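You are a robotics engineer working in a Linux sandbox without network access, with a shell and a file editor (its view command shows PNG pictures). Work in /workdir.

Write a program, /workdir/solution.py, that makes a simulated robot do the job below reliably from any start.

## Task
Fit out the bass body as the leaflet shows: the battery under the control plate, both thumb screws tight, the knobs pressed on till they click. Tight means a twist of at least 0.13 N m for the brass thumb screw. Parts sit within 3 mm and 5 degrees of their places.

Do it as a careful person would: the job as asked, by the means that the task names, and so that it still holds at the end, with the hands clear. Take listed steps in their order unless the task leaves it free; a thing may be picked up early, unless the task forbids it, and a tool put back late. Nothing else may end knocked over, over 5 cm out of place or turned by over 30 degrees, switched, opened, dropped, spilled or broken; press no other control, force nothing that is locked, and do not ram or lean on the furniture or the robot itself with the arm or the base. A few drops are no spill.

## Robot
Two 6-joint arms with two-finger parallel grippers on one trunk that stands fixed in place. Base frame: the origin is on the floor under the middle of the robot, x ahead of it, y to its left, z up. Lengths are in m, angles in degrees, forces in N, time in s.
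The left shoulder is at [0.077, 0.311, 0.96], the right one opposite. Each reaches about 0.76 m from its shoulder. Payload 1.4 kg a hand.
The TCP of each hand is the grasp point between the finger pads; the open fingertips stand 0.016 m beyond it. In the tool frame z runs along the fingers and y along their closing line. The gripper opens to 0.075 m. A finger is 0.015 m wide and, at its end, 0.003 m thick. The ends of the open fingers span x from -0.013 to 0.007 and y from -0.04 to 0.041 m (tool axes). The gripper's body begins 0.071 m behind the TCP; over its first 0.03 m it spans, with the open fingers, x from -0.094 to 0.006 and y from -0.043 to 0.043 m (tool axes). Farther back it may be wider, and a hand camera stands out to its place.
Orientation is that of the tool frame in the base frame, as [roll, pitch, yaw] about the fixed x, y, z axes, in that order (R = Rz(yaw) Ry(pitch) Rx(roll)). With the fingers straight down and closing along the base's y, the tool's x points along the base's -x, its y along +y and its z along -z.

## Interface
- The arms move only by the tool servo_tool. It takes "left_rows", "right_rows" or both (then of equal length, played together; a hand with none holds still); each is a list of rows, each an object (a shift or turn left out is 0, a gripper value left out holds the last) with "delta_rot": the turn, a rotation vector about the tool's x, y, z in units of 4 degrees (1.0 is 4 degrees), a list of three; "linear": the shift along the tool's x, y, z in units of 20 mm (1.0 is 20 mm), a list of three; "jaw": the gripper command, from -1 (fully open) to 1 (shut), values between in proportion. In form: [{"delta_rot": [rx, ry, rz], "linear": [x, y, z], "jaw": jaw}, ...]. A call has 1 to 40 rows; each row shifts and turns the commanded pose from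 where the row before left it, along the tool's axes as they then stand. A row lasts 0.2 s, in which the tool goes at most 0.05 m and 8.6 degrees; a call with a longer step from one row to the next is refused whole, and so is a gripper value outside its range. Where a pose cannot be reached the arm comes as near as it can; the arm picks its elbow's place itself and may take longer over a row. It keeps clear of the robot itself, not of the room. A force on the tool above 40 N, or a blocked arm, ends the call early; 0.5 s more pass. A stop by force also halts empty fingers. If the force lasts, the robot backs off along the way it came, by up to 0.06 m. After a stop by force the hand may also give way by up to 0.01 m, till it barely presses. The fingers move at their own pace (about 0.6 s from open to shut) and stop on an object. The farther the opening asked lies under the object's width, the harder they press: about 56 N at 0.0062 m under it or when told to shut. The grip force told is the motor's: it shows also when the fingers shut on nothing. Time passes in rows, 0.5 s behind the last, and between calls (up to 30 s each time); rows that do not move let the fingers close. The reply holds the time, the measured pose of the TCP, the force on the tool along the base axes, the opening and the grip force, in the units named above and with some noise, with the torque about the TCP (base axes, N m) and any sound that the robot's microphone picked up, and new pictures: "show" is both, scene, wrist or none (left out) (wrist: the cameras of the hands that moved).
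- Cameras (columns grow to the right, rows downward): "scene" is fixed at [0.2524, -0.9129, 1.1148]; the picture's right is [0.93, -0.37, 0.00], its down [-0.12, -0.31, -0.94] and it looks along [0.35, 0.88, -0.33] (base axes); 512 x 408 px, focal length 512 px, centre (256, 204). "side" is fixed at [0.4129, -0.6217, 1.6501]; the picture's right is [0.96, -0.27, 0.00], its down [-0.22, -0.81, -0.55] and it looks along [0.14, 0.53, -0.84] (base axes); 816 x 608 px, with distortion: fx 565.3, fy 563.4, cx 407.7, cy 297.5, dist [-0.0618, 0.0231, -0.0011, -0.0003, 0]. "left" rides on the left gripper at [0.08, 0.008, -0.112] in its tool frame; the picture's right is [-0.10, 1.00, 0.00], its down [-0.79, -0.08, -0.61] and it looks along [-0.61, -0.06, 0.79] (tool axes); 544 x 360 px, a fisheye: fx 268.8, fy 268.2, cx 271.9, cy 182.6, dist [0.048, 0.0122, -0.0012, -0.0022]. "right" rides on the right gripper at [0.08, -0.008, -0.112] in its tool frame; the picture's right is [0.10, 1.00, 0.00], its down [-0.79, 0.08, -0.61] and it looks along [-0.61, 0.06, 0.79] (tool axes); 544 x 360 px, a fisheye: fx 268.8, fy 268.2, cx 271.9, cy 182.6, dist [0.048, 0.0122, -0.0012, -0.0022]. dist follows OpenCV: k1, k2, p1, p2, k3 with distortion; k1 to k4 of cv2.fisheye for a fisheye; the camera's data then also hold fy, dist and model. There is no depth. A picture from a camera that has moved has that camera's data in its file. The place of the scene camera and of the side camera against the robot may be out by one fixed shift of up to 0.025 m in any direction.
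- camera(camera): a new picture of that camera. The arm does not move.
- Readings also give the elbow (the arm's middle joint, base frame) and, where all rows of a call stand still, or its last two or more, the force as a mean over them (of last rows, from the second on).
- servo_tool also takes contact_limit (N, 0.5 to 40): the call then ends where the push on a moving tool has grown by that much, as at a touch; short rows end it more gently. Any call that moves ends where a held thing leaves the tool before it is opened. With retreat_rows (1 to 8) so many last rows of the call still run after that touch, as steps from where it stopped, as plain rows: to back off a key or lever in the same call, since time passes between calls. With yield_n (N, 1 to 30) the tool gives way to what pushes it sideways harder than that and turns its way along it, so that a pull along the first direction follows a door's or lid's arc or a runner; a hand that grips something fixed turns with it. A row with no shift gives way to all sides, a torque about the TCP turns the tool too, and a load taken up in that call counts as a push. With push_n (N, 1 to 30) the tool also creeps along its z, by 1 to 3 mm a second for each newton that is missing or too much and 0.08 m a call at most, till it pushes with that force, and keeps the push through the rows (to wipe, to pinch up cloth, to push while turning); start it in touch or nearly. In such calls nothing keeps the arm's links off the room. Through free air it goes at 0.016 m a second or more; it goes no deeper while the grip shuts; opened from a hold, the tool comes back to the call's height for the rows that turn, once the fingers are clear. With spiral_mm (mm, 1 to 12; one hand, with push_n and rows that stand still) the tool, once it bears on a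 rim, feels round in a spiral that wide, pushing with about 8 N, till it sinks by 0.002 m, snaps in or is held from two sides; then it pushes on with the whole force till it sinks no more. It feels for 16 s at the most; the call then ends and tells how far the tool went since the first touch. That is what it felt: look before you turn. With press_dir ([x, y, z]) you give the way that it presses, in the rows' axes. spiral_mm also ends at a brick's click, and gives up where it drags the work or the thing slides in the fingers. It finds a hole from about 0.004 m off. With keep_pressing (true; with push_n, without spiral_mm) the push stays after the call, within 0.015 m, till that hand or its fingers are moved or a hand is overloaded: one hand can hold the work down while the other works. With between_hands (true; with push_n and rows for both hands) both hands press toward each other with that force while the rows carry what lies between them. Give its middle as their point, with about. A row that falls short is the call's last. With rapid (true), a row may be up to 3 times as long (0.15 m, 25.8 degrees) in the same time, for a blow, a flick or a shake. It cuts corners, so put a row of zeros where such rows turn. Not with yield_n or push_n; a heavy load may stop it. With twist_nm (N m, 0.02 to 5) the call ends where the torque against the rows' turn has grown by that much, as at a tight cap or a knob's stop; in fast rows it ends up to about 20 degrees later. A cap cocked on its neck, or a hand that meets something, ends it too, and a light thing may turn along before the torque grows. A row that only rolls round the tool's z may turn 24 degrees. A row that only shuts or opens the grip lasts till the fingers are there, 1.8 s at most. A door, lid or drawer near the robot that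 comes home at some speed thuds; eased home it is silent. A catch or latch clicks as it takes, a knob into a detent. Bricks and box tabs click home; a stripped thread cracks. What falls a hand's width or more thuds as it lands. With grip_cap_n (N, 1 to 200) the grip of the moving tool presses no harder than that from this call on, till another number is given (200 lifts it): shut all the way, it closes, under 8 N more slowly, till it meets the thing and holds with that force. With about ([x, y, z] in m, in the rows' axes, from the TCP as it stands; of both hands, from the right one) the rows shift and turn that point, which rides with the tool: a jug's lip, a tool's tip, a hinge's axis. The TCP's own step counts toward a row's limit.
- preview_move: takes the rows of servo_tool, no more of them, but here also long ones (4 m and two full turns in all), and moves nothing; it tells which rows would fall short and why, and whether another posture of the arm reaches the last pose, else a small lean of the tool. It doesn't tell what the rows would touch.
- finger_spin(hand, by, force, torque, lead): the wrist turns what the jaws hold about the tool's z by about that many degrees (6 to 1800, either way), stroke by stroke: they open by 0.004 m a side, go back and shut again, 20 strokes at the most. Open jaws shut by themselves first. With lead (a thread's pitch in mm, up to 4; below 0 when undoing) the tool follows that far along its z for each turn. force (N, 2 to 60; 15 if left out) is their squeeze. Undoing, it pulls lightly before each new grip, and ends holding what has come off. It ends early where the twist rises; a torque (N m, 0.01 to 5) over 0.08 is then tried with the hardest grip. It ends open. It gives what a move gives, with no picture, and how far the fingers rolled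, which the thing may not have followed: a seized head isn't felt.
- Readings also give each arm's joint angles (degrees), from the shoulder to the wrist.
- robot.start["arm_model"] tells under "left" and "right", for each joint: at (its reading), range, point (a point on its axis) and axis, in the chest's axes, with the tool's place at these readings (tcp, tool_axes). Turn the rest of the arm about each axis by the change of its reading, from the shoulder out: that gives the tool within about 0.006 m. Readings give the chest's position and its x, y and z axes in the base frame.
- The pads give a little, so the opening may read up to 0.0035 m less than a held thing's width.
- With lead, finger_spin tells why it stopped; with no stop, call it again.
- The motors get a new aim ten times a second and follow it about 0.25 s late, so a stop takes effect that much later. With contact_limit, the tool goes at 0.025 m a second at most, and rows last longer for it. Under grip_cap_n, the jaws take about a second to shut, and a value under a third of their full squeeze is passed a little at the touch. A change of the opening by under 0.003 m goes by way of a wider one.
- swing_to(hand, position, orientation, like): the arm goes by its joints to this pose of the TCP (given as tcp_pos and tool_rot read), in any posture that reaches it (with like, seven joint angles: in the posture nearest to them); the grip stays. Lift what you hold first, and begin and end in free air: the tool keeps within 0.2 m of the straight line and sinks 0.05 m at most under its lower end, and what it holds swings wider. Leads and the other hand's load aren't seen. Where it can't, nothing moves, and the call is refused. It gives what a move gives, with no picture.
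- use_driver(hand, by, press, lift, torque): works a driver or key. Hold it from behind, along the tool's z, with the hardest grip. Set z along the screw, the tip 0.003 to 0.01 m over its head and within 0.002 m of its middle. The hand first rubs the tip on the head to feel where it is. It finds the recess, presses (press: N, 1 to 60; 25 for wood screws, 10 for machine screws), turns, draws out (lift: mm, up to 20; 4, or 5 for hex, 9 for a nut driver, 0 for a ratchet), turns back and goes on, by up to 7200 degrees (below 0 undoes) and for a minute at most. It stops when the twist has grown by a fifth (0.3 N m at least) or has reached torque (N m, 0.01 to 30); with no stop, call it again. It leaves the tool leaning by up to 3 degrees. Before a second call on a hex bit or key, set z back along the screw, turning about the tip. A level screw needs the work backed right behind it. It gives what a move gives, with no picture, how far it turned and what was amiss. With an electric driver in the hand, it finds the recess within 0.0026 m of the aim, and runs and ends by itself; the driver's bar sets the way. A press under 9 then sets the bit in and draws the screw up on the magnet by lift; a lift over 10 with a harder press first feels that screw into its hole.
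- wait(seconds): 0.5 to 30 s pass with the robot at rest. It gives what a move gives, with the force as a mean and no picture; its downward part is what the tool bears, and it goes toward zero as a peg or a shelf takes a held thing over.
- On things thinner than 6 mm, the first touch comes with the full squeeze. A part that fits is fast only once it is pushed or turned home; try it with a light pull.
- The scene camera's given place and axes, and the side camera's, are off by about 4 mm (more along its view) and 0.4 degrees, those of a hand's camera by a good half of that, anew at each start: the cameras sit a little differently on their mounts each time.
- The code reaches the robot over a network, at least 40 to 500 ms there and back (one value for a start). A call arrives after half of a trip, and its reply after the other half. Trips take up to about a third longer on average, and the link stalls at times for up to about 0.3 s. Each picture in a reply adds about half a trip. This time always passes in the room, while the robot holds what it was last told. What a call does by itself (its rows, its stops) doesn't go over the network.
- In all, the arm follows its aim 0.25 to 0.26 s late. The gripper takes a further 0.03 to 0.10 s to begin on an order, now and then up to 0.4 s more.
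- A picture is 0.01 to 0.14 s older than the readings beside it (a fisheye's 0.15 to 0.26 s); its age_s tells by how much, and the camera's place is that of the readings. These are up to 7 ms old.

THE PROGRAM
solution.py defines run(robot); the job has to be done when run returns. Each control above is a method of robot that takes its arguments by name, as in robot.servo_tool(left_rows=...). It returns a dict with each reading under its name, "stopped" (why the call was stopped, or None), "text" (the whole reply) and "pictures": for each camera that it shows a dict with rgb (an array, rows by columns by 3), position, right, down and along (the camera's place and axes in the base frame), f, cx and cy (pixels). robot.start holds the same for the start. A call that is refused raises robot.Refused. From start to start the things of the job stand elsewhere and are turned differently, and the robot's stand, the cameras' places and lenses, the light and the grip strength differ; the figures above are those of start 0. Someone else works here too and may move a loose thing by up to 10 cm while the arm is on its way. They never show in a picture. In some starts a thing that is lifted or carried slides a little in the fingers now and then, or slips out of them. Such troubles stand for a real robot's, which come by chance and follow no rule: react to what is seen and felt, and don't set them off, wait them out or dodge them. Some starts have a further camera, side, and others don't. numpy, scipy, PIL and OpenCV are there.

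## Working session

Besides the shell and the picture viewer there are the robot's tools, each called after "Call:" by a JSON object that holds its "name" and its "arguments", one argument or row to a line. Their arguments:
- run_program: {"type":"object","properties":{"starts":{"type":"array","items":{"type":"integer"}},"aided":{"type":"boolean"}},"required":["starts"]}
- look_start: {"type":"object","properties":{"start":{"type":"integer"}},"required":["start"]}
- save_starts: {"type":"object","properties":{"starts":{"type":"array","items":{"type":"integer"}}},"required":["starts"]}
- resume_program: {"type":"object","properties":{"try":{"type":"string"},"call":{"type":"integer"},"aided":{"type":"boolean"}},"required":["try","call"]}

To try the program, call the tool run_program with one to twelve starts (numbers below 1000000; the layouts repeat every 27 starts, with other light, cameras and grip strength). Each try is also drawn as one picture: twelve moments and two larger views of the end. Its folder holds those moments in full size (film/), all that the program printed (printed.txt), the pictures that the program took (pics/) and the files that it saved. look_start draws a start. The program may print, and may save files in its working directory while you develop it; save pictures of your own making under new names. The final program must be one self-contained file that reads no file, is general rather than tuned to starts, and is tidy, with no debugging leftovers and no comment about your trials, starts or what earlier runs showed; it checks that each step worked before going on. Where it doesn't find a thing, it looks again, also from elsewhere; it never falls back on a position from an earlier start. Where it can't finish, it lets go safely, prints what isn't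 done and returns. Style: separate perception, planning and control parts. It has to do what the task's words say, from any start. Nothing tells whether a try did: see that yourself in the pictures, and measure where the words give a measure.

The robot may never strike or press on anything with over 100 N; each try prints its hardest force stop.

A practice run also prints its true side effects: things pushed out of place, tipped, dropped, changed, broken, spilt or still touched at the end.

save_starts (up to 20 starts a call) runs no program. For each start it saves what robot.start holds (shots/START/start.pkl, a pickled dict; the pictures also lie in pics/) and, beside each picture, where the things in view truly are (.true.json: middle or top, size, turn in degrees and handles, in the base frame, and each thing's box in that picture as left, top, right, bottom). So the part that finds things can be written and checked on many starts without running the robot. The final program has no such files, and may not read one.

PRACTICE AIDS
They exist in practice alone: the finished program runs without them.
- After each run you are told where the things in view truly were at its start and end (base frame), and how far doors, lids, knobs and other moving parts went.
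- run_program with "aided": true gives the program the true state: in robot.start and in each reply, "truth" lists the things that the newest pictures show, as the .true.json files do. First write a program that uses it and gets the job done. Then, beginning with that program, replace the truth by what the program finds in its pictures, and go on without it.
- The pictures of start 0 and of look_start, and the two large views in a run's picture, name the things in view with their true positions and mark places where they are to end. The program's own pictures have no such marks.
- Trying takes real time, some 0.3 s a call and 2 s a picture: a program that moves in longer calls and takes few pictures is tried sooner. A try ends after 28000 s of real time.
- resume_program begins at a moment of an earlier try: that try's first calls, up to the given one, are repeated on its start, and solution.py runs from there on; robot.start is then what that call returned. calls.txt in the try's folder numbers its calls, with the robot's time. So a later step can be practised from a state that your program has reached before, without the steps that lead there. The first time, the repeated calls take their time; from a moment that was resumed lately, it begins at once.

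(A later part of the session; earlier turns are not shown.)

```bash
cd /workdir && cat src/30_vision.py src/35_calibration.py
```

```text
# ======================================================================================================
# Perception: pictures and edges
# ======================================================================================================

class View:
    """A hand camera's picture, with the camera's pose.  Its masks: clear is where the robot hides nothing, and body
    is where the body hides what is lower than its top."""

    def __init__(self, picture, pose):
        self.rgb = np.asarray(picture["rgb"], np.float32)
        self.focal, self.centre = np.array([picture["f"], picture["fy"]]), np.array([picture["cx"], picture["cy"]])
        self.lens = np.r_[np.asarray(picture["dist"])[::-1], 1.0]
        self.pose = pose
        self.clear = np.pad(np.ones(np.subtract(self.rgb.shape[:2], 4), np.uint8), 2)
        self.body = np.zeros_like(self.clear)

    @property
    def eye(self):
        return self.pose[:3, 3]

    def project(self, points):
        local = (points - self.eye) @ self.pose[:3, :3]
        angle = np.minimum(np.arctan2(norm(local[..., :2]), local[..., 2]), 1.5)
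        return unit(local[..., :2]) * (angle * np.polyval(self.lens, angle ** 2))[..., None] * self.focal + self.centre

    def rays(self, pixels):
        flat, angles = (pixels - self.centre) / self.focal, np.linspace(0, 1.5, 300)
        angle = np.interp(norm(flat), angles * np.polyval(self.lens, angles ** 2), angles)[..., None]
        return np.concatenate([unit(flat) * np.sin(angle), np.cos(angle)], -1) @ self.pose[:3, :3].T

    def on_level(self, pixels, height):
        """Where the rays of these pixels come down to a height."""
        rays = self.rays(pixels)
        return self.eye + rays * (height - self.eye[2]) / np.minimum(rays[..., 2:], -0.01)

    def paint(self, loops, grow=0):
        """A mask of what lies inside these closed lines, grown by some pixels."""
        mask = np.zeros_like(self.clear)
        for loop in loops:
            cv2.fillPoly(mask, [np.int32(self.project(subdivide(loop, 4)) * 8)], 1, shift=3)
        return cv2.dilate(mask, disc(grow))

    def edges(self, contour, reach, clear):
        """Looks across a contour.  For each of its points that is in the clear: the strength of the edge at
        every half pixel within reach, and how many pixels it goes across for a metre along each axis."""
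        points, tangents = contour[:, :3], contour[:, 3:6]
        pixels = self.project(points)
        along = unit(self.project(points + 1e-4 * tangents) - pixels)
        across = along[:, ::-1] * (-1, 1)
        line = pixels[:, None] + across[:, None] * np.arange(-reach - 0.75, reach + 1, 0.5)[:, None]
        colour = np.mean([sample(self.rgb, line + side * along[:, None], cv2.INTER_CUBIC) for side in (-1, 0, 1)], 0)
        slope = colour[:, 3:] - colour[:, :-3]
        strength = np.where(contour[:, 6:] > 0, slope[..., 0] - slope[..., 2], norm(slope) * 0.7)
        strength /= colour.max((1, 2))[:, None] + 25
        in_clear = sample(clear, line, cv2.INTER_NEAREST)
        strength *= in_clear[:, 3:] & in_clear[:, :-3]
        screened = sample(self.body, pixels[None], cv2.INTER_NEAREST)[0] & (points[:, 2] < BODY_TOP - 2 * MM)
        seen = in_clear[:, line.shape[1] // 2] > screened
        rates = dot(self.project(points[:, None] + 1e-5 * np.eye(3)) - pixels[:, None], across[:, None]) / 1e-5
        return seen, np.maximum(strength[seen], 0), rates[seen]


def sample(image, pixels, interpolation=cv2.INTER_LINEAR):
    return cv2.remap(image, np.float32(pixels), None, interpolation)


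def disc(radius):
    return cv2.getStructuringElement(cv2.MORPH_ELLIPSE, (2 * radius + 1, 2 * radius + 1))


def subdivide(loop, parts):
    steps = (np.roll(loop, -1, 0) - loop)[:, None] * np.arange(parts)[:, None] / parts
    return (loop[:, None] + steps).reshape(-1, 3)


def silhouette(corners, eye):
    """The closed line that bounds a convex piece for this eye, counterclockwise."""
    ahead = unit(corners.mean(0) - eye)
    right = unit(np.cross(ahead, (0.31, 0.57, 0.1)))
    flat = (corners - eye) @ np.c_[right, np.cross(right, ahead)] / np.maximum((corners - eye) @ ahead, MM)[:, None]
    return corners[cv2.convexHull(np.float32(flat), returnPoints=False)[:, 0]]


def trace(loop, spacing, least=8):
    """A contour along a closed line.  Its rows hold a point, the tangent, and 1 if the outside is the warmer."""
    sides = np.roll(loop, -1, 0) - loop
    ends = np.cumsum(norm(sides))
    count = max(least, int(ends[-1] / spacing))
    stations = (np.arange(count) + 0.5) * ends[-1] / count
    side = np.searchsorted(ends, stations)
    tangents = unit(sides[side])
    return np.c_[loop[side] + sides[side] + tangents * (stations - ends[side])[:, None], tangents, np.zeros(count)]


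def carry_contour(pose, contour):
    return np.c_[apply(pose, contour[:, :3]), contour[:, 3:6] @ pose[:3, :3].T, contour[:, 6]]


def twist_rates(points, rates, origin):
    """How many pixels edge points go across for each component of a twist about the origin."""
    return np.c_[rates, np.cross(points - origin, rates)]


FAINT_EDGE, PLAIN_EDGE = 0.04, 0.12


def edge_peaks(strength):
    """For each half pixel of each profile: the exact offset of the peak there, and its weight (0 if none)."""
    left, middle, right = strength[:, :-2], strength[:, 1:-1], strength[:, 2:]
    is_peak = (middle > left) & (middle >= right) & (middle > FAINT_EDGE) & (left * right > 0)
    fraction = np.clip((left - right) / np.minimum(left - 2 * middle + right, -1e-9) / 2, -1, 1)
    return (np.arange(middle.shape[1]) - middle.shape[1] // 2 + fraction) / 2, is_peak * middle / (middle + PLAIN_EDGE)


def best_guess(strength, rates, guesses=600, points=6):
    """Tries steps that each put a few points on edges, and returns the one that suits all points best."""
    random = np.random.default_rng(0)
    offsets, weights = edge_peaks(strength)
    odds = (weights ** 2 * np.exp(-offsets ** 2 / (4 * norm(rates)[:, None] ** 2 + 4))).ravel() + 1e-12
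    chosen = random.choice(odds.size, (guesses, points), p=odds / odds.sum())
    rows = rates[chosen // offsets.shape[1]]
    columns = rows.transpose(0, 2, 1)
    steps = (columns @ np.linalg.solve(rows @ columns + 0.3 * np.eye(points), offsets.ravel()[chosen, None]))[..., 0]
    steps[0] = 0
    reward = np.pad(cv2.GaussianBlur(strength / (strength + PLAIN_EDGE), (5, 1), 0), ((0, 0), (1, 1)))
    cells = np.clip(np.int32(2 * steps @ rates.T + reward.shape[1] / 2), 0, reward.shape[1] - 1)
    return steps[np.argmax(reward[np.arange(len(rates)), cells].sum(1) - 0.15 * norm(steps) ** 2)]


def align(observe, unknowns):
    """Finds the unknowns, each of mean 0 and spread 1, that lay a model's contour on a picture's edges.

    observe(values, reach) gives the edge profiles and their rates for the unknowns.  Returned are the values,
    a square root of their covariance, and for each point in view whether it lies on an edge."""
    values = np.zeros(unknowns)
    _, rates = observe(values, 2)
    if len(rates) < 8:
        return values, np.eye(unknowns), np.zeros(len(rates), bool)
    values = best_guess(*observe(values, int(np.clip(3.5 * np.percentile(norm(rates), 80), 4, 30))))
    for reach, scale in ((5, 1.6), (3, 1.0), (3, 0.7), (3, 0.7)):
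        strength, rates = observe(values, reach)
        offsets, weights = edge_peaks(strength)
        step, rows = np.zeros(unknowns), np.arange(len(rates))
        for _ in range(4):
            misses = offsets - (rates @ step)[:, None]
            best = np.argmax(weights / (1 + (misses / (3 * scale)) ** 2), 1)
            trust = 2 * weights[rows, best] / (1 + (misses[rows, best] / scale) ** 2) ** 2
            information = rates.T @ (rates * trust[:, None]) + np.eye(unknowns)
            step = np.linalg.solve(information, rates.T @ (trust * offsets[rows, best]) - values)
        values = values + step
    on_edge = (weights[rows, best] > 0) & (np.abs(misses[rows, best]) < 0.8)
    return values, np.linalg.cholesky(np.linalg.inv(information)), on_edge


# ======================================================================================================
# Perception: the body, the trays, and the calibration of the arms against them
# ======================================================================================================

class Grid:
    """Square cells over the work area; rows go along y and columns along x."""

    def __init__(self, cell, low=(0.0, -0.8), high=(1.0, 0.8)):
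        self.cell, self.low = cell, np.array(low)
        self.xy = np.stack(np.meshgrid(*(np.arange(a, b, cell) for a, b in zip(low, high))), -1)
        self.shape = self.xy.shape[:2]

    def at_height(self, height):
        return np.dstack([self.xy, np.broadcast_to(height, self.shape)])

    def fill(self, image, loop, value):
        return cv2.fillPoly(image, [np.int32((loop[:, :2] - self.low) / self.cell * 8)], value, shift=3)

    def mask(self, loops):
        image = np.zeros(self.shape, np.uint8)
        for loop in loops:
            self.fill(image, loop, 1)
        return image

    def look_up(self, image, points):
        cells = np.int32((points[..., :2] - self.low) / self.cell + 0.5)
        return image[np.clip(cells[..., 1], 0, self.shape[0] - 1), np.clip(cells[..., 0], 0, self.shape[1] - 1)]


def warmth(rgb):
    return (rgb[..., 0] - rgb[..., 2]) / (rgb[..., 0] + rgb[..., 2] + 15)


def trace_sides(rectangle, spacing, inset):
    """A contour along a rectangle's sides, short of its corners, with the warmer colour outside."""
    contour = trace(rectangle, spacing) + np.eye(7)[6]
    return contour[norm(contour[:, None, :3] - rectangle).min(1) > inset]


class Fixture:
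    """A large thing that stays where it is.  Its place is x, y and yaw."""

    height, place, found = TABLE, np.zeros(3), False
    PATTERN_GRID = Grid(0.004, (-0.26, -0.26), (0.261, 0.261))
    SEARCH_GRID = Grid(0.004, (-0.1, -0.8), (1.15, 0.8))

    @property
    def pose(self):
        return level_pose(*self.place[:2], self.height, self.place[2])

    def search(self, view):
        """The place at which the fixture's pattern best matches the picture, seen as from above."""
        pixels = view.project(self.SEARCH_GRID.at_height(self.height))
        feature = self.feature(sample(view.rgb, pixels)) * sample(view.clear, pixels, cv2.INTER_NEAREST)
        matches = []
        for yaw in self.yaws:
            pattern = cv2.GaussianBlur(np.float32(self.pattern(turn(Z, yaw))), (0, 0), 1)
            _, score, _, corner = cv2.minMaxLoc(cv2.matchTemplate(np.float32(feature), pattern, cv2.TM_CCORR))
            matches.append((score, *(self.SEARCH_GRID.xy[corner[::-1]] - self.PATTERN_GRID.low), yaw))
        return max(matches)[1:]


class Body(Fixture):
    height, yaws = BODY_TOP, range(-180, 180, 4)
    RIMS = np.vstack([trace_sides(rim, 0.004, 0.003) for rim in POCKETS + [CAVITY]])

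    def contour(self, eye):
        return self.RIMS

    def feature(self, rgb):
        return np.clip((warmth(rgb) - 0.35) * 8, -1, 1)

    def pattern(self, pose):
        whole = self.PATTERN_GRID.mask([apply(pose, BODY_OUTLINE)])
        holes = self.PATTERN_GRID.mask([apply(pose, rim) for rim in POCKETS + [CAVITY, BRIDGE]])
        return cv2.erode(whole, disc(8)) - 3.0 * holes - 0.7 * (cv2.dilate(whole, disc(4)) - cv2.erode(whole, disc(2)))


class Tray(Fixture):
    yaws = range(-90, 90, 3)
    FELT, RIM = 0.005, 0.011

    def __init__(self, length, width, blocks=()):
        self.inside, self.outside, self.blocks = oblong(length - 7, width - 7), oblong(length + 7, width + 7), blocks
        self.relief = [self.outside + self.RIM * Z, self.inside + self.FELT * Z, *blocks]
        self.middle = trace_sides(oblong(length, width), 0.009, 0.012)

    def contour(self, eye):
        """The inner and outer edge of the moulded rim; which line of it shows depends on the side it is seen from."""
        points, tangents = self.middle[:, :3], self.middle[:, 3:6]
        outward = np.cross(tangents, Z)
        slope = (dot(eye - points, outward) / eye[2])[:, None]
        grazed = unit(outward - slope * Z)
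        inner = np.where(slope > 0, 10.2 * Z - 1.14 * grazed, 5.4 * Z - 2.65 * grazed) - 1.96 * outward
        outer = np.where(slope > 0, 7.8 * Z + 1.19 * grazed, 10.2 * Z + 1.14 * grazed) + 1.96 * outward
        return np.c_[np.r_[points + MM * inner, points + MM * outer], np.r_[tangents, -tangents], np.ones(2 * len(points))]

    def feature(self, rgb):
        ridge = cv2.morphologyEx(rgb[..., 0] - rgb[..., 2], cv2.MORPH_TOPHAT, disc(3))
        return np.clip(ridge / (rgb[..., 0] + 25) * 8, 0, 1)

    def pattern(self, pose):
        rim = self.PATTERN_GRID.mask([apply(pose, self.outside)]) - self.PATTERN_GRID.mask([apply(pose, self.inside)])
        return rim - cv2.GaussianBlur(np.float32(rim), (0, 0), 3)


class Calibration:
    """A Kalman filter over both arms' errors and the places of the fixtures."""

    def __init__(self, models, fixtures):
        self.models, self.fixtures = models, fixtures
        size = ArmModel.ERROR_MEAN.size
        self.state = np.r_[np.tile(ArmModel.ERROR_MEAN.ravel(), len(models)), np.zeros(3 * len(fixtures))]
        self.root = np.diag(np.r_[np.tile(ArmModel.ERROR_SPREAD.ravel(), len(models)), np.zeros(3 * len(fixtures))])
        self.span = {hand: slice(size * n, size * (n + 1)) for n, hand in enumerate(models)}
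        self.span.update({fixture: slice(2 * size + 3 * n, 2 * size + 3 * n + 3) for n, fixture in enumerate(fixtures)})
        for hand, model in models.items():
            model.errors = self.state[self.span[hand]].reshape(-1, 6)
        for fixture in fixtures:
            fixture.place = self.state[self.span[fixture]]

    def loosen(self, owner, spread):
        noise = np.zeros((len(self.state), np.size(spread)))
        noise[self.span[owner]] = np.diag(np.ravel(spread))
        self.root = np.linalg.qr(np.c_[self.root, noise].T, mode="r").T

    def note_travel(self, hand, degrees):
        """Forgets the slack of the joints that have moved."""
        keep = np.ones_like(ArmModel.ERROR_MEAN)
        keep[ArmModel.SLACK] = 0.9 * np.exp(-np.abs(degrees) / (1, 10, 10, 10, 10, 10))
        self.state[self.span[hand]] *= keep.ravel()
        self.root[self.span[hand]] *= keep.reshape(-1, 1)
        self.loosen(hand, np.sqrt(1 - keep ** 2) * ArmModel.ERROR_SPREAD + 0.01 * ArmModel.ERROR_SPREAD)

    def camera_rates(self, hand, joints, mount):
        """The camera's twist for a unit of each entry of the state."""
        model, rates = self.models[hand], np.zeros((6, len(self.state)))
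        pose = model.true_pose(joints) @ mount
        varied = model.true_pose(joints, model.errors + 1e-5 * np.eye(model.errors.size).reshape(-1, 6, 6)) @ mount
        rates[:, self.span[hand]] = np.transpose([twist_between(pose, other) for other in varied]) / 1e-5
        return rates

    def anchor(self, fixture, view, camera_rates):
        """Puts a fixture where the picture shows it: unsure by as much as the camera's pose, and a little more."""
        fixture.place[:] = fixture.search(view)
        ray = fixture.pose[:3, 3] - view.eye
        moves = camera_rates[:3] + np.cross(camera_rates[3:].T, ray).T
        level = moves[:2] - np.outer(ray[:2] / ray[2], moves[2])
        self.root[self.span[fixture]] = np.r_[level, np.degrees(camera_rates[5:])] @ self.root
        self.loosen(fixture, (0.005, 0.005, 2.5))

    def update(self, view, hand, joints, mount, fixtures, clear, newcomer=None):
        """Corrects the state and the view's pose by one picture.

        The fixtures' edges are looked for in the mask clear.  Returned is, for each, how many of its points were in
        view and how many of them on an edge.  A newcomer is first searched for; if the picture then doesn't bear it
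        out, all stays as it was."""
        before = self.state.copy(), self.root.copy(), view.pose
        camera_rates = self.camera_rates(hand, joints, mount)
        if newcomer:
            self.anchor(newcomer, view, camera_rates)
        start, counts = self.state.copy(), {}

        def settle(values):
            self.state[:] = start + self.root @ values
            view.pose = self.models[hand].true_pose(joints) @ mount

        def observe(values, reach):
            settle(values)
            profiles, all_rates = [], []
            for fixture in fixtures:
                contour = carry_contour(fixture.pose, fixture.contour(apply(invert(fixture.pose), view.eye)))
                seen, strength, rates = view.edges(contour, reach, clear)
                rows = -twist_rates(contour[seen, :3], rates, view.eye) @ camera_rates
                own = twist_rates(contour[seen, :3], rates, fixture.pose[:3, 3])
                rows[:, self.span[fixture]] = own[:, (0, 1, 5)] * (1, 1, np.radians(1))
                counts[fixture] = len(rows)
                profiles.append(strength)
                all_rates.append(rows @ self.root)
            return np.vstack(profiles), np.vstack(all_rates)

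        values, root, on_edge = align(observe, len(self.state))
        settle(values)
        self.root = self.root @ root
        shares = np.split(on_edge, np.cumsum(list(counts.values())))
        support = {fixture: (len(share), share.sum()) for fixture, share in zip(counts, shares)}
        if newcomer:
            in_view, agreeing = support[newcomer]
            newcomer.found = agreeing > max(0.65 * in_view, 0.52 * len(newcomer.contour(Z)))
            if not newcomer.found:
                self.state[:], self.root, view.pose = before
        return support


def measure_mount(view, gap):
    """The camera's pose in the tool's frame, from the fingers in a picture whose view has the nominal one."""
    contour = np.array([np.r_[a + share * (b - a), unit(b - a), 0] for line in FINGER_LINES
                        for side in both_fingers(line, gap) for a, b in zip(side, side[1:])
                        for share in (0.1, 0.3, 0.5, 0.7, 0.9)])
    nominal, spread = view.pose, np.array([0.0022, 0.0018, 0.0022, 0.003, 0.003, 0.003])

    def observe(values, reach):
        view.pose = nudge(nominal, values * spread)
        seen, strength, rates = view.edges(contour, reach, view.clear)
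        return strength, -twist_rates(contour[seen, :3], rates, view.eye) * spread

    return nudge(nominal, align(observe, 6)[0] * spread)
```

```bash
cd /workdir && cat src/40_parts_seen.py src/45_world.py
```

```text
# ======================================================================================================
# Perception: the parts
# ======================================================================================================

SURE_ENOUGH, STILL_THERE = 0.66, 0.5        # how like a part a picture must be to find it, and to keep it


def behind(faces, points, eye):
    """Whether a convex piece, given by its faces, hides each point from the eye."""
    depth, rate = points @ faces[:, :3].T + faces[:, 3] + 0.3 * MM, (eye - points) @ faces[:, :3].T
    crossing = -depth / np.where(rate == 0, 1e-12, rate)
    return np.where(rate < 0, crossing, 0).max(1) < np.where(rate < 0, 1, crossing).min(1)


def part_lines(kind, pose, eye):
    """The contours of a part that this eye can see: the outline of its main piece, and its details."""
    eye = apply(invert(pose), eye)
    spacing = max(norm(eye) / 100, kind.radius / 20)
    loops = [silhouette(piece, eye) for piece in kind.pieces] + kind.marks
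    outline, *details = [trace(loop, spacing, 6) for loop in loops]
    details = np.vstack([outline[:0]] + details)
    return carry_contour(pose, outline), carry_contour(pose, details[~behind(kind.faces, details[:, :3], eye)])


def fit_part(kind, guess, views, freedom):
    """The pose that lays a part's lines on the edges in some views.  Each row of freedom is a twist by which the
    guess may well be out."""
    def observe(values, reach):
        pose, profiles, all_rates = nudge(guess, values @ freedom), [], []
        for view in views:
            contour = np.vstack(part_lines(kind, pose, view.eye))
            seen, strength, rates = view.edges(contour, reach, view.clear)
            profiles.append(strength)
            all_rates.append(twist_rates(contour[seen, :3], rates, pose[:3, 3]) @ freedom.T)
        return np.vstack(profiles), np.vstack(all_rates)

    return nudge(guess, align(observe, len(freedom))[0] @ freedom)


def leeway(level, height, tilt, yaw):
    """The freedom of a part that stands on something, from spreads in mm and degrees."""
    return np.diag(np.r_[MM * np.array([level, level, height]), np.radians([tilt, tilt, yaw])])


def ramp(values, zero, one):
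    return np.clip((values - zero) / (one - zero), 0, 1)


def local_median(values, mask):
    coarse = np.uint8(np.clip(128 + 100 * values * mask, 0, 255))[::4, ::4]
    return cv2.resize(np.float32(cv2.medianBlur(coarse, 31)), values.shape[::-1]) / 100 - 1.28


def colour_maps(rgb, grey, table, felt):
    """How well each pixel has each colour, from 0 to 255.  grey is the table's colour; table and felt are masks."""
    red, green, blue = cv2.split(np.log((cv2.GaussianBlur(rgb, (0, 0), 0.7) + 6) / (grey + 6)))
    warm, purple, yellow = red - blue, red + blue - 2 * green, green - blue
    light = green - felt * (np.median(green[felt > 0]) if felt.any() else 0)
    light -= local_median(light, table | felt)
    tint, deep = yellow - local_median(yellow, table), purple - 0.3 * warm
    maps = {"brass": ramp(-purple - np.maximum(0.6 * warm - 0.25, 0.16), -0.04, 0.04) * ramp(yellow, 0.22, 0.34),
            "cream": ramp(tint + 0.15 * light, 0.03, 0.11) * ramp(warm, 0.55, 0.42) * ramp(purple, 0.0, -0.04),
            "rosewood": ramp(purple + 0.25 * warm, 0.05, 0.13) * ramp(abs(warm - 0.48), 0.43, 0.28) * ramp(light, 0.1, -0.25),
            "blue": ramp(deep - (np.median(deep[felt > 0]) if felt.sum() > 500 else 0.05), 0.09, 0.2) * ramp(warm, -0.15, -0.35),
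            "black": ramp(light - 1.2 * felt * np.clip(warm + 0.3, -0.1, 0.25), -0.45, -0.9) * ramp(abs(warm), 0.55, 0.4)
            * ramp(yellow, 0.25, 0.15),
            "plain": ramp(abs(warm + 0.1), 0.65, 0.5) * ramp(abs(purple), 0.2, 0.1) * ramp(light, -1.1, -0.7)}
    return {name: np.uint8(255 * shares) for name, shares in maps.items()}


def edge_support(view, contour):
    """How much of a contour is in view, and how much of that lies on edges; both from 0 to 1."""
    if not len(contour):
        return 0.0, 0.0
    seen, strength, _ = view.edges(contour, 2, view.clear)
    offsets, weights = edge_peaks(strength)
    return seen.mean(), np.minimum(2 * weights * (np.abs(offsets) < 1.0), 1).max(1).sum() / max(len(weights), 1)


def likeness(kind, pose, view):
    """How much of a part at this pose would be in view, and how like it the picture is there (1 is perfect)."""
    outline, details = part_lines(kind, pose, view.eye)
    (in_view, on_edge), (details_in_view, details_on_edge) = edge_support(view, outline), edge_support(view, details)
    if in_view < 0.3:
        return 0.0, 0.0
    detail = 0.25 * details_in_view * min(len(details) / 8, 1) * (details_on_edge - 0.3)
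    if kind.colour not in view.colours:
        return in_view, on_edge + detail

    def share(colour, mask):
        return cv2.mean(view.colours[colour], mask & view.clear & ~(view.body * (pose[2, 3] < BODY_TOP - 5 * MM)))[0] / 255

    inside = view.paint([outline[:, :3]])
    ring = cv2.dilate(inside, disc(5)) - cv2.dilate(inside, disc(2))
    inside = cv2.erode(inside, disc(1))
    if kind.patch is not None and apply(invert(pose), view.eye)[2] > kind.patch[0, 2]:
        patch, other_end = (view.paint([apply(pose @ turn(Z, yaw), kind.patch)]) & inside for yaw in (0, 180))
        detail += 0.3 * (share(kind.colour, other_end) - share(kind.colour, patch))
        inside -= patch
    coloured = share(kind.colour, inside) - share(kind.colour, ring & view.ground)
    cluttered = 1 - share("plain", ring & view.ground) if (ring & view.ground).any() else 0.0
    return in_view, 0.5 * on_edge + 0.5 * coloured - 0.3 * cluttered + detail


def appraise(kind, pose, views):
    """The likeness over several views; a part that stands upright is thought a little likelier."""
    in_view, scores = np.transpose([likeness(kind, pose, view) for view in views])
    return in_view @ scores / max(in_view.sum(), 0.85) - (0.04 if kind is SCREW else 0.12) * (tilt_of(pose) > 12)


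def cover_blob(kind, poses, view, feature, pixel):
    """Tries a part's silhouettes near a pixel.  Returned are the sum of feature under the best, and its pose."""
    loops = [view.project(silhouette(apply(pose, kind.pieces[0]), view.eye)) - pixel for pose in poses]
    half = int(min(np.abs(np.vstack(loops)).max(), 150)) + 2
    window = cv2.getRectSubPix(feature, (4 * half + 1, 4 * half + 1), pixel.tolist())
    matches = []
    for loop in loops:
        template = cv2.fillPoly(np.zeros((2 * half + 1,) * 2, np.float32), [np.int32((loop + half) * 8)], 1, shift=3)
        matches.append(cv2.minMaxLoc(cv2.matchTemplate(window, template, cv2.TM_CCORR))[1::2])
    best = matches.index(max(matches))
    before, after = view.on_level(np.array([pixel, pixel + matches[best][1] - half]), poses[best][2, 3])
    return matches[best][0], shift(*(after - before)) @ poses[best]


def guesses_at(kinds, view, feature, pixel, level):
    """The kinds and rough poses of parts on a level that would account for a blob of colour at a pixel."""
    guesses = []
    for kind in kinds:
        for rest in (UPRIGHT, *kind.rests):
            poses = kind.resting(rest, 15 if kind.radius < 0.02 else 10)
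            middles = apply(poses, kind.pieces[0]).mean(1)
            poses[:, :3, 3] += view.on_level(pixel, level + middles[0, 2]) - middles
            two_ways = len(poses) > 18
            cover, pose = cover_blob(kind, poses[:len(poses) // (1 + two_ways)], view, feature, pixel)
            guesses.append((cover, kind, pose))
            if two_ways:
                middle = shift(*apply(pose, kind.pieces[0]).mean(0))
                guesses.append((cover, kind, middle @ turn(Z, 180) @ invert(middle) @ pose))
    best = max(guess[0] for guess in guesses)
    return [(kind, pose) for cover, kind, pose in guesses if cover > (0.75 if tilt_of(pose) > 1 else 0.3) * best]


def plate_guesses(view, region):
    """Rough poses of the control plate, which mirrors the room and so is known by its outline alone."""
    def doubled_slopes(image):
        across, down = (np.atleast_3d(cv2.Sobel(image, cv2.CV_32F, *order)) for order in ((1, 0), (0, 1)))
        slopes = np.dstack([(across ** 2 - down ** 2).sum(2), (2 * across * down).sum(2)])
        return slopes / (norm(slopes)[..., None] + 0.3)

    grid, small, level = Grid(0.002, (0.1, -0.7), (0.95, 0.7)), Grid(0.002, (-0.09, -0.09), (0.091, 0.091)), TABLE + 0.017
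    pixels = view.project(grid.at_height(level))
    slopes = doubled_slopes(np.log(sample(view.rgb, pixels) + 10))
    slopes *= cv2.erode(sample(view.ground & region, pixels, cv2.INTER_NEAREST), disc(1))[..., None]
    matches = []
    for yaw in range(0, 180, 3):
        outline = small.mask([apply(turn(Z, yaw), silhouette(PLATE.pieces[0], 10 * Z))])
        template = doubled_slopes(cv2.GaussianBlur(np.float32(outline), (0, 0), 0.8))
        _, score, _, corner = cv2.minMaxLoc(cv2.matchTemplate(slopes, template, cv2.TM_CCORR))
        matches.append((score, *(grid.xy[corner[::-1]] - small.low), level + 2 * MM, yaw))
    peaks = [match for n, match in enumerate(matches) if match >= max(matches[n - 1], matches[(n + 1) % len(matches)])]
    return [(PLATE, level_pose(*match[1:])) for match in sorted(peaks)[-3:]]


@dataclass(eq=False)
class Part:
    kind: Kind
    pose: np.ndarray
    score: float = 0.0
    seat: int = None
    tight: bool = False

    @property
    def pieces(self):
        return [apply(self.pose, piece) for piece in self.kind.pieces]

    def overlaps(self, other):
        """Whether two parts would take up the same room, seen from above."""
        outlines = [cv2.convexHull(np.float32(part.pieces[0][:, :2] / MM)) for part in (self, other)]
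        return cv2.intersectConvexConvex(*outlines)[0] > 0.3 * min(map(cv2.contourArea, outlines))


def best_part(guesses, views):
    """Fits guesses from the last of some views, and returns the part that all of them bear out best."""
    parts = []
    for kind, guess in guesses:
        freedom = leeway(1.2, 0.5, 0.5, 6)
        if kind is PLATE:
            freedom = np.vstack([leeway(2, 0.5, 2.5, 1.5), np.r_[0.006 * unit(guess[:3, 3] - views[-1].eye), 0, 0, 0]])
        pose = fit_part(kind, guess, views, freedom)
        parts.append(Part(kind, pose, appraise(kind, pose, views)))
    return max(parts, key=lambda part: part.score, default=None)


def better_fit(kind, pose, views, usual, unusual, margin=0.1):
    """Fits a part with the freedom that it usually has, or with more if that is clearly better.  Returned are its
    pose and whether more was needed."""
    fits = [fit_part(kind, pose, views, freedom) for freedom in (usual, unusual)]
    scores = [np.mean([likeness(kind, fit, view)[1] for view in views]) for fit in fits]
    strayed = scores[1] > scores[0] + margin
    return fits[int(strayed)], strayed


def leeway_in_hand(tool, slide, degrees):
    """The freedom of a part between the pads, which hold it across their faces (mm and degrees)."""
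    across = tool[:3, 1]
    return np.r_[np.c_[MM * np.array([slide * unit(np.cross(across, Z)), 0.6 * slide * Z, 0.6 * across]), np.zeros((3, 3))],
                 np.c_[np.zeros((2, 3)), np.radians([degrees * across, 0.7 * Z])]]


def find_parts(kinds, views, level_at, region=1):
    """The parts of these kinds in a region of the last view.  level_at gives the height of the ground at a pixel."""
    view, parts = views[-1], []
    if PLATE in kinds:
        parts.append(best_part(plate_guesses(view, region), views))
    for colour, shares in view.colours.items():
        alike = [kind for kind in kinds if kind.colour == colour]
        blobs = cv2.morphologyEx((shares > 127) & view.ground & region, cv2.MORPH_OPEN, disc(2))
        feature = np.float32(shares / 127 - 0.9)
        feature = np.where(view.ground, feature, np.minimum(feature, 0.2) * view.clear)
        for _ in range(10 * bool(alike)):
            count, labels, stats, middles = cv2.connectedComponentsWithStats(blobs)
            sizes = stats[1:, 4] * (norm(view.on_level(middles[1:], TABLE) - view.eye) / view.focal[0]) ** 2
            sizes[sizes > 12 * max(kind.radius for kind in alike) ** 2] = 0
            if count < 2 or sizes.max() < 0.35 * min(kind.radius for kind in alike) ** 2:
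                break
            blob = 1 + np.argmax(sizes)
            part = best_part(guesses_at(alike, view, feature, middles[blob], level_at(middles[blob])), views)
            spent = labels == blob
            if part and part.score > SURE_ENOUGH:
                parts.append(part)
                spent = view.paint([silhouette(apply(part.pose, part.kind.corners), view.eye)], 3) > 0
                feature[spent] = -0.3
            blobs[spent] = 0
    return [part for part in parts if part and part.score > SURE_ENOUGH]


# ======================================================================================================
# Perception: what is known of the world
# ======================================================================================================

def read_tool(reply, hand):
    return make_pose(Rotation.from_euler("xyz", reply[f"{hand}_tool_rot"], degrees=True).as_matrix(),
                     reply[f"{hand}_tcp_pos"])


def read_camera(picture):
    axes = Rotation.from_matrix(np.c_[picture["right"], picture["down"], picture["along"]])
    return make_pose(axes.as_matrix(), picture["position"])


class World:
    MAP = Grid(0.002)

    def __init__(self, start):
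        self.models = {hand: ArmModel(hand) for hand in HANDS}
        self.body, self.trays = Body(), {"left": Tray(265.7, 165.1), "right": Tray(306, 185.1, TRAY_BLOCKS)}
        self.calibration = Calibration(self.models, [self.body, *self.trays.values()])
        self.mounts, self.greys, self.parts, self.mishaps = {}, {}, [], []
        self.bare = np.zeros(self.MAP.shape, bool)
        for hand in HANDS:
            picture = start["pictures"][hand]
            nominal = invert(read_tool(start, hand)) @ read_camera(picture)
            self.mounts[hand] = measure_mount(View(picture, nominal), FULL_GAP)

    def loose(self, kind):
        return [part for part in self.parts if part.kind is kind and part.seat is None]

    def seated(self, kind):
        return [part for part in self.parts if part.kind is kind and part.seat is not None]

    def free_seats(self, kind):
        """The farthest comes first, since the fingers lean over the nearer ones."""
        free = set(range(len(kind.seats))) - {part.seat for part in self.seated(kind)}
        return sorted(free, key=lambda seat: -self.models[kind.side].span(self.seat_pose(kind, seat)[:3, 3]))

    def seat_pose(self, kind, seat):
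        """Where a part belongs; the screws and the knobs go by the plate as it was last seen."""
        pose = self.body.pose @ shift(*(MM * np.array(kind.seats[seat])))
        for plate in self.seated(PLATE) if kind in (SCREW, KNOB) else ():
            pose = plate.pose @ invert(self.seat_pose(PLATE, 0)) @ pose
        return pose

    def table_part(self, loop):
        """A line given from the body's middle, which marks the middle of the work area, in the world."""
        return loop + (apply(self.body.pose, BODY_MIDDLE) * (1, 1, 0) + TABLE * Z)

    def heights(self, parts=()):
        """A map of the heights of the furniture, the body and these parts."""
        loops = []
        for tray in self.trays.values():
            loops += [apply(tray.pose, loop) for loop in tray.relief if tray.found]
        if self.body.found:
            loops += [apply(self.body.pose, loop) for loop in [BODY_OUTLINE] + BODY_RELIEF]
            loops += [self.table_part(loop) for loop in BACKDROP]
        heights = np.full(self.MAP.shape, TABLE if self.body.found else BODY_TOP + 0.02, np.float32)
        for loop in loops + [ROBOT_SLAB + 0.008 * X]:
            self.MAP.fill(heights, loop, loop[0, 2])
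        for part in parts:
            for piece in part.pieces:
                outline = silhouette(piece, piece[0] + 10 * Z)
                heights = np.maximum(heights, self.MAP.fill(np.zeros_like(heights), outline, piece[:, 2].max()))
        return heights

    def take_in(self, hand, picture, joints, gap, load=()):
        """Calibrates an arm by its camera's picture, and returns the view.  load: the pieces that the hand holds."""
        tool = self.models[hand].true_pose(joints)
        view = View(picture, tool @ self.mounts[hand])
        robot = [apply(tool, piece) for piece in both_fingers(FINGER, gap) + [FINGER_RAIL]]
        view.clear &= ~view.paint([silhouette(piece, view.eye) for piece in robot], 3)
        view.clear &= ~view.paint([subdivide(ROBOT_SLAB - depth * Z, 8) for depth in (0, 0.025, 0.05)], 3)
        pieces = [apply(tool, piece) for piece in load] + [piece for part in self.parts for piece in part.pieces]
        clear = view.clear & ~view.paint([silhouette(piece, view.eye) for piece in pieces], 2)
        known = [fixture for fixture in self.calibration.fixtures if fixture.found]
        newcomer = next((fixture for fixture in (self.body, self.trays[hand]) if not fixture.found), None)
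        self.mask_body(view)
        if newcomer:
            self.calibration.update(view, hand, joints, self.mounts[hand], known + [newcomer], clear, newcomer)
        if known and not (newcomer and newcomer.found):
            self.calibration.update(view, hand, joints, self.mounts[hand], known, clear)
        self.mask_body(view)
        self.read_colours(hand, view)
        return view

    def mask_body(self, view):
        if self.body.found:
            view.body = view.paint([apply(self.body.pose, BODY_OUTLINE) - depth * Z for depth in (0.005, 0.02)])
            view.body &= ~view.paint([apply(self.body.pose, CAVITY)])

    def read_colours(self, hand, view):
        """Gives a view its maps of colours, and a mask of where bare table or felt would be seen."""
        table = view.paint([subdivide(self.table_part(TABLE_TOP), 6)], 3)
        body = view.paint([apply(self.body.pose, BODY_OUTLINE) - depth * Z for depth in (0.003, 0.02, 0.038)], 2)
        wood, felt = np.zeros_like(table), np.zeros_like(table)
        for tray in self.trays.values():
            if tray.found:
                low, high = (view.paint([apply(tray.pose, tray.inside) + z * Z]) for z in (Tray.FELT, Tray.RIM))
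                felt |= cv2.erode(low & high, disc(1))
                wood |= view.paint([apply(tray.pose, tray.outside) + z * Z for z in (0, Tray.RIM)], 1) & ~felt
                wood |= view.paint([apply(tray.pose, top * (1, 1, z)) for top in tray.blocks for z in (0.4, 0.7, 1)], 1)
        view.ground = view.clear & table & ~body & ~wood
        bare = view.ground & ~felt
        if bare.sum() > 8000 or hand not in self.greys:
            self.greys[hand] = np.median(view.rgb[bare > 0 if bare.any() else view.clear > 0], 0)
        view.colours = colour_maps(view.rgb, self.greys[hand], bare, view.ground & felt)

    def notice(self, views, side):
        """Brings the loose parts and the bare ground up to date with the last of some views.  It looks at the ground
        on one side of the body for the kinds that are laid out there, or, with no side, everywhere for all kinds."""
        view, heights = views[-1], self.heights()
        ground = view.on_level(np.dstack(np.indices(view.clear.shape)[::-1]), TABLE)
        region = np.uint8(norm(ground - view.eye) < 0.42)
        plain = region & view.ground & (view.colours["plain"] > 127)
        self.bare |= sample(plain, view.project(self.MAP.at_height(TABLE)), cv2.INTER_NEAREST) > 0
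        if side:
            region &= (ground[..., 1] - self.body.place[1]) * (1 if side == "left" else -1) > -0.04
        else:
            top = cv2.erode(np.uint8(np.abs(heights - BODY_TOP) < MM), disc(3))
            top = self.MAP.look_up(top, view.on_level(np.dstack(np.indices(view.clear.shape)[::-1]), BODY_TOP))
            view.ground |= top & view.clear
            view.colours["plain"] |= 255 * top

        def level_at(pixel):
            if view.body[tuple(np.int32(pixel[::-1]))]:
                return BODY_TOP
            return min(self.MAP.look_up(heights, view.on_level(pixel, TABLE + 0.013)), TABLE + Tray.FELT)

        def belied(part):
            pixel = view.project(part.pose[None, None, :3, 3])
            in_view, score = likeness(part.kind, fit_part(part.kind, part.pose, [view], leeway(2, 0.5, 1, 4)), view)
            return sample(region & view.ground, pixel, cv2.INTER_NEAREST).any() and in_view > 0.85 and score < 0.35

        kinds = [kind for kind in KINDS if side in (None, kind.side) and self.free_seats(kind)]
        found = find_parts(kinds, views, level_at, region)
        for part in found:
            part.score -= 0.6 * norm(part.pose[:3, 3] - view.eye)
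        self.parts = [old for old in self.parts if old.seat is not None or old.kind not in kinds or not belied(old)]
        for part in found:
            rivals = [old for old in self.parts if part.overlaps(old) or part.kind is old.kind is PLATE]
            if all(old.seat is None and part.score > old.score - 0.05 * (old.kind is part.kind) for old in rivals):
                self.parts = [old for old in self.parts if old not in rivals] + [part]

    def confirm(self, part, view):
        """Corrects a loose part's pose by a close view.  Returns whether it is still there."""
        pose = fit_part(part.kind, part.pose, [view], leeway(1.6, 0.5, 0.5, 2.5))
        in_view, score = likeness(part.kind, pose, view)
        if score > STILL_THERE:
            part.pose = pose
        return score > STILL_THERE or not in_view

    def sight_plate(self, view):
        """Corrects the pose of the plate, which has some play in its seat."""
        for plate in self.seated(PLATE):
            plate.pose = fit_part(PLATE, self.seat_pose(PLATE, 0), [view], leeway(1.2, 0.01, 0.01, 0.5))
```

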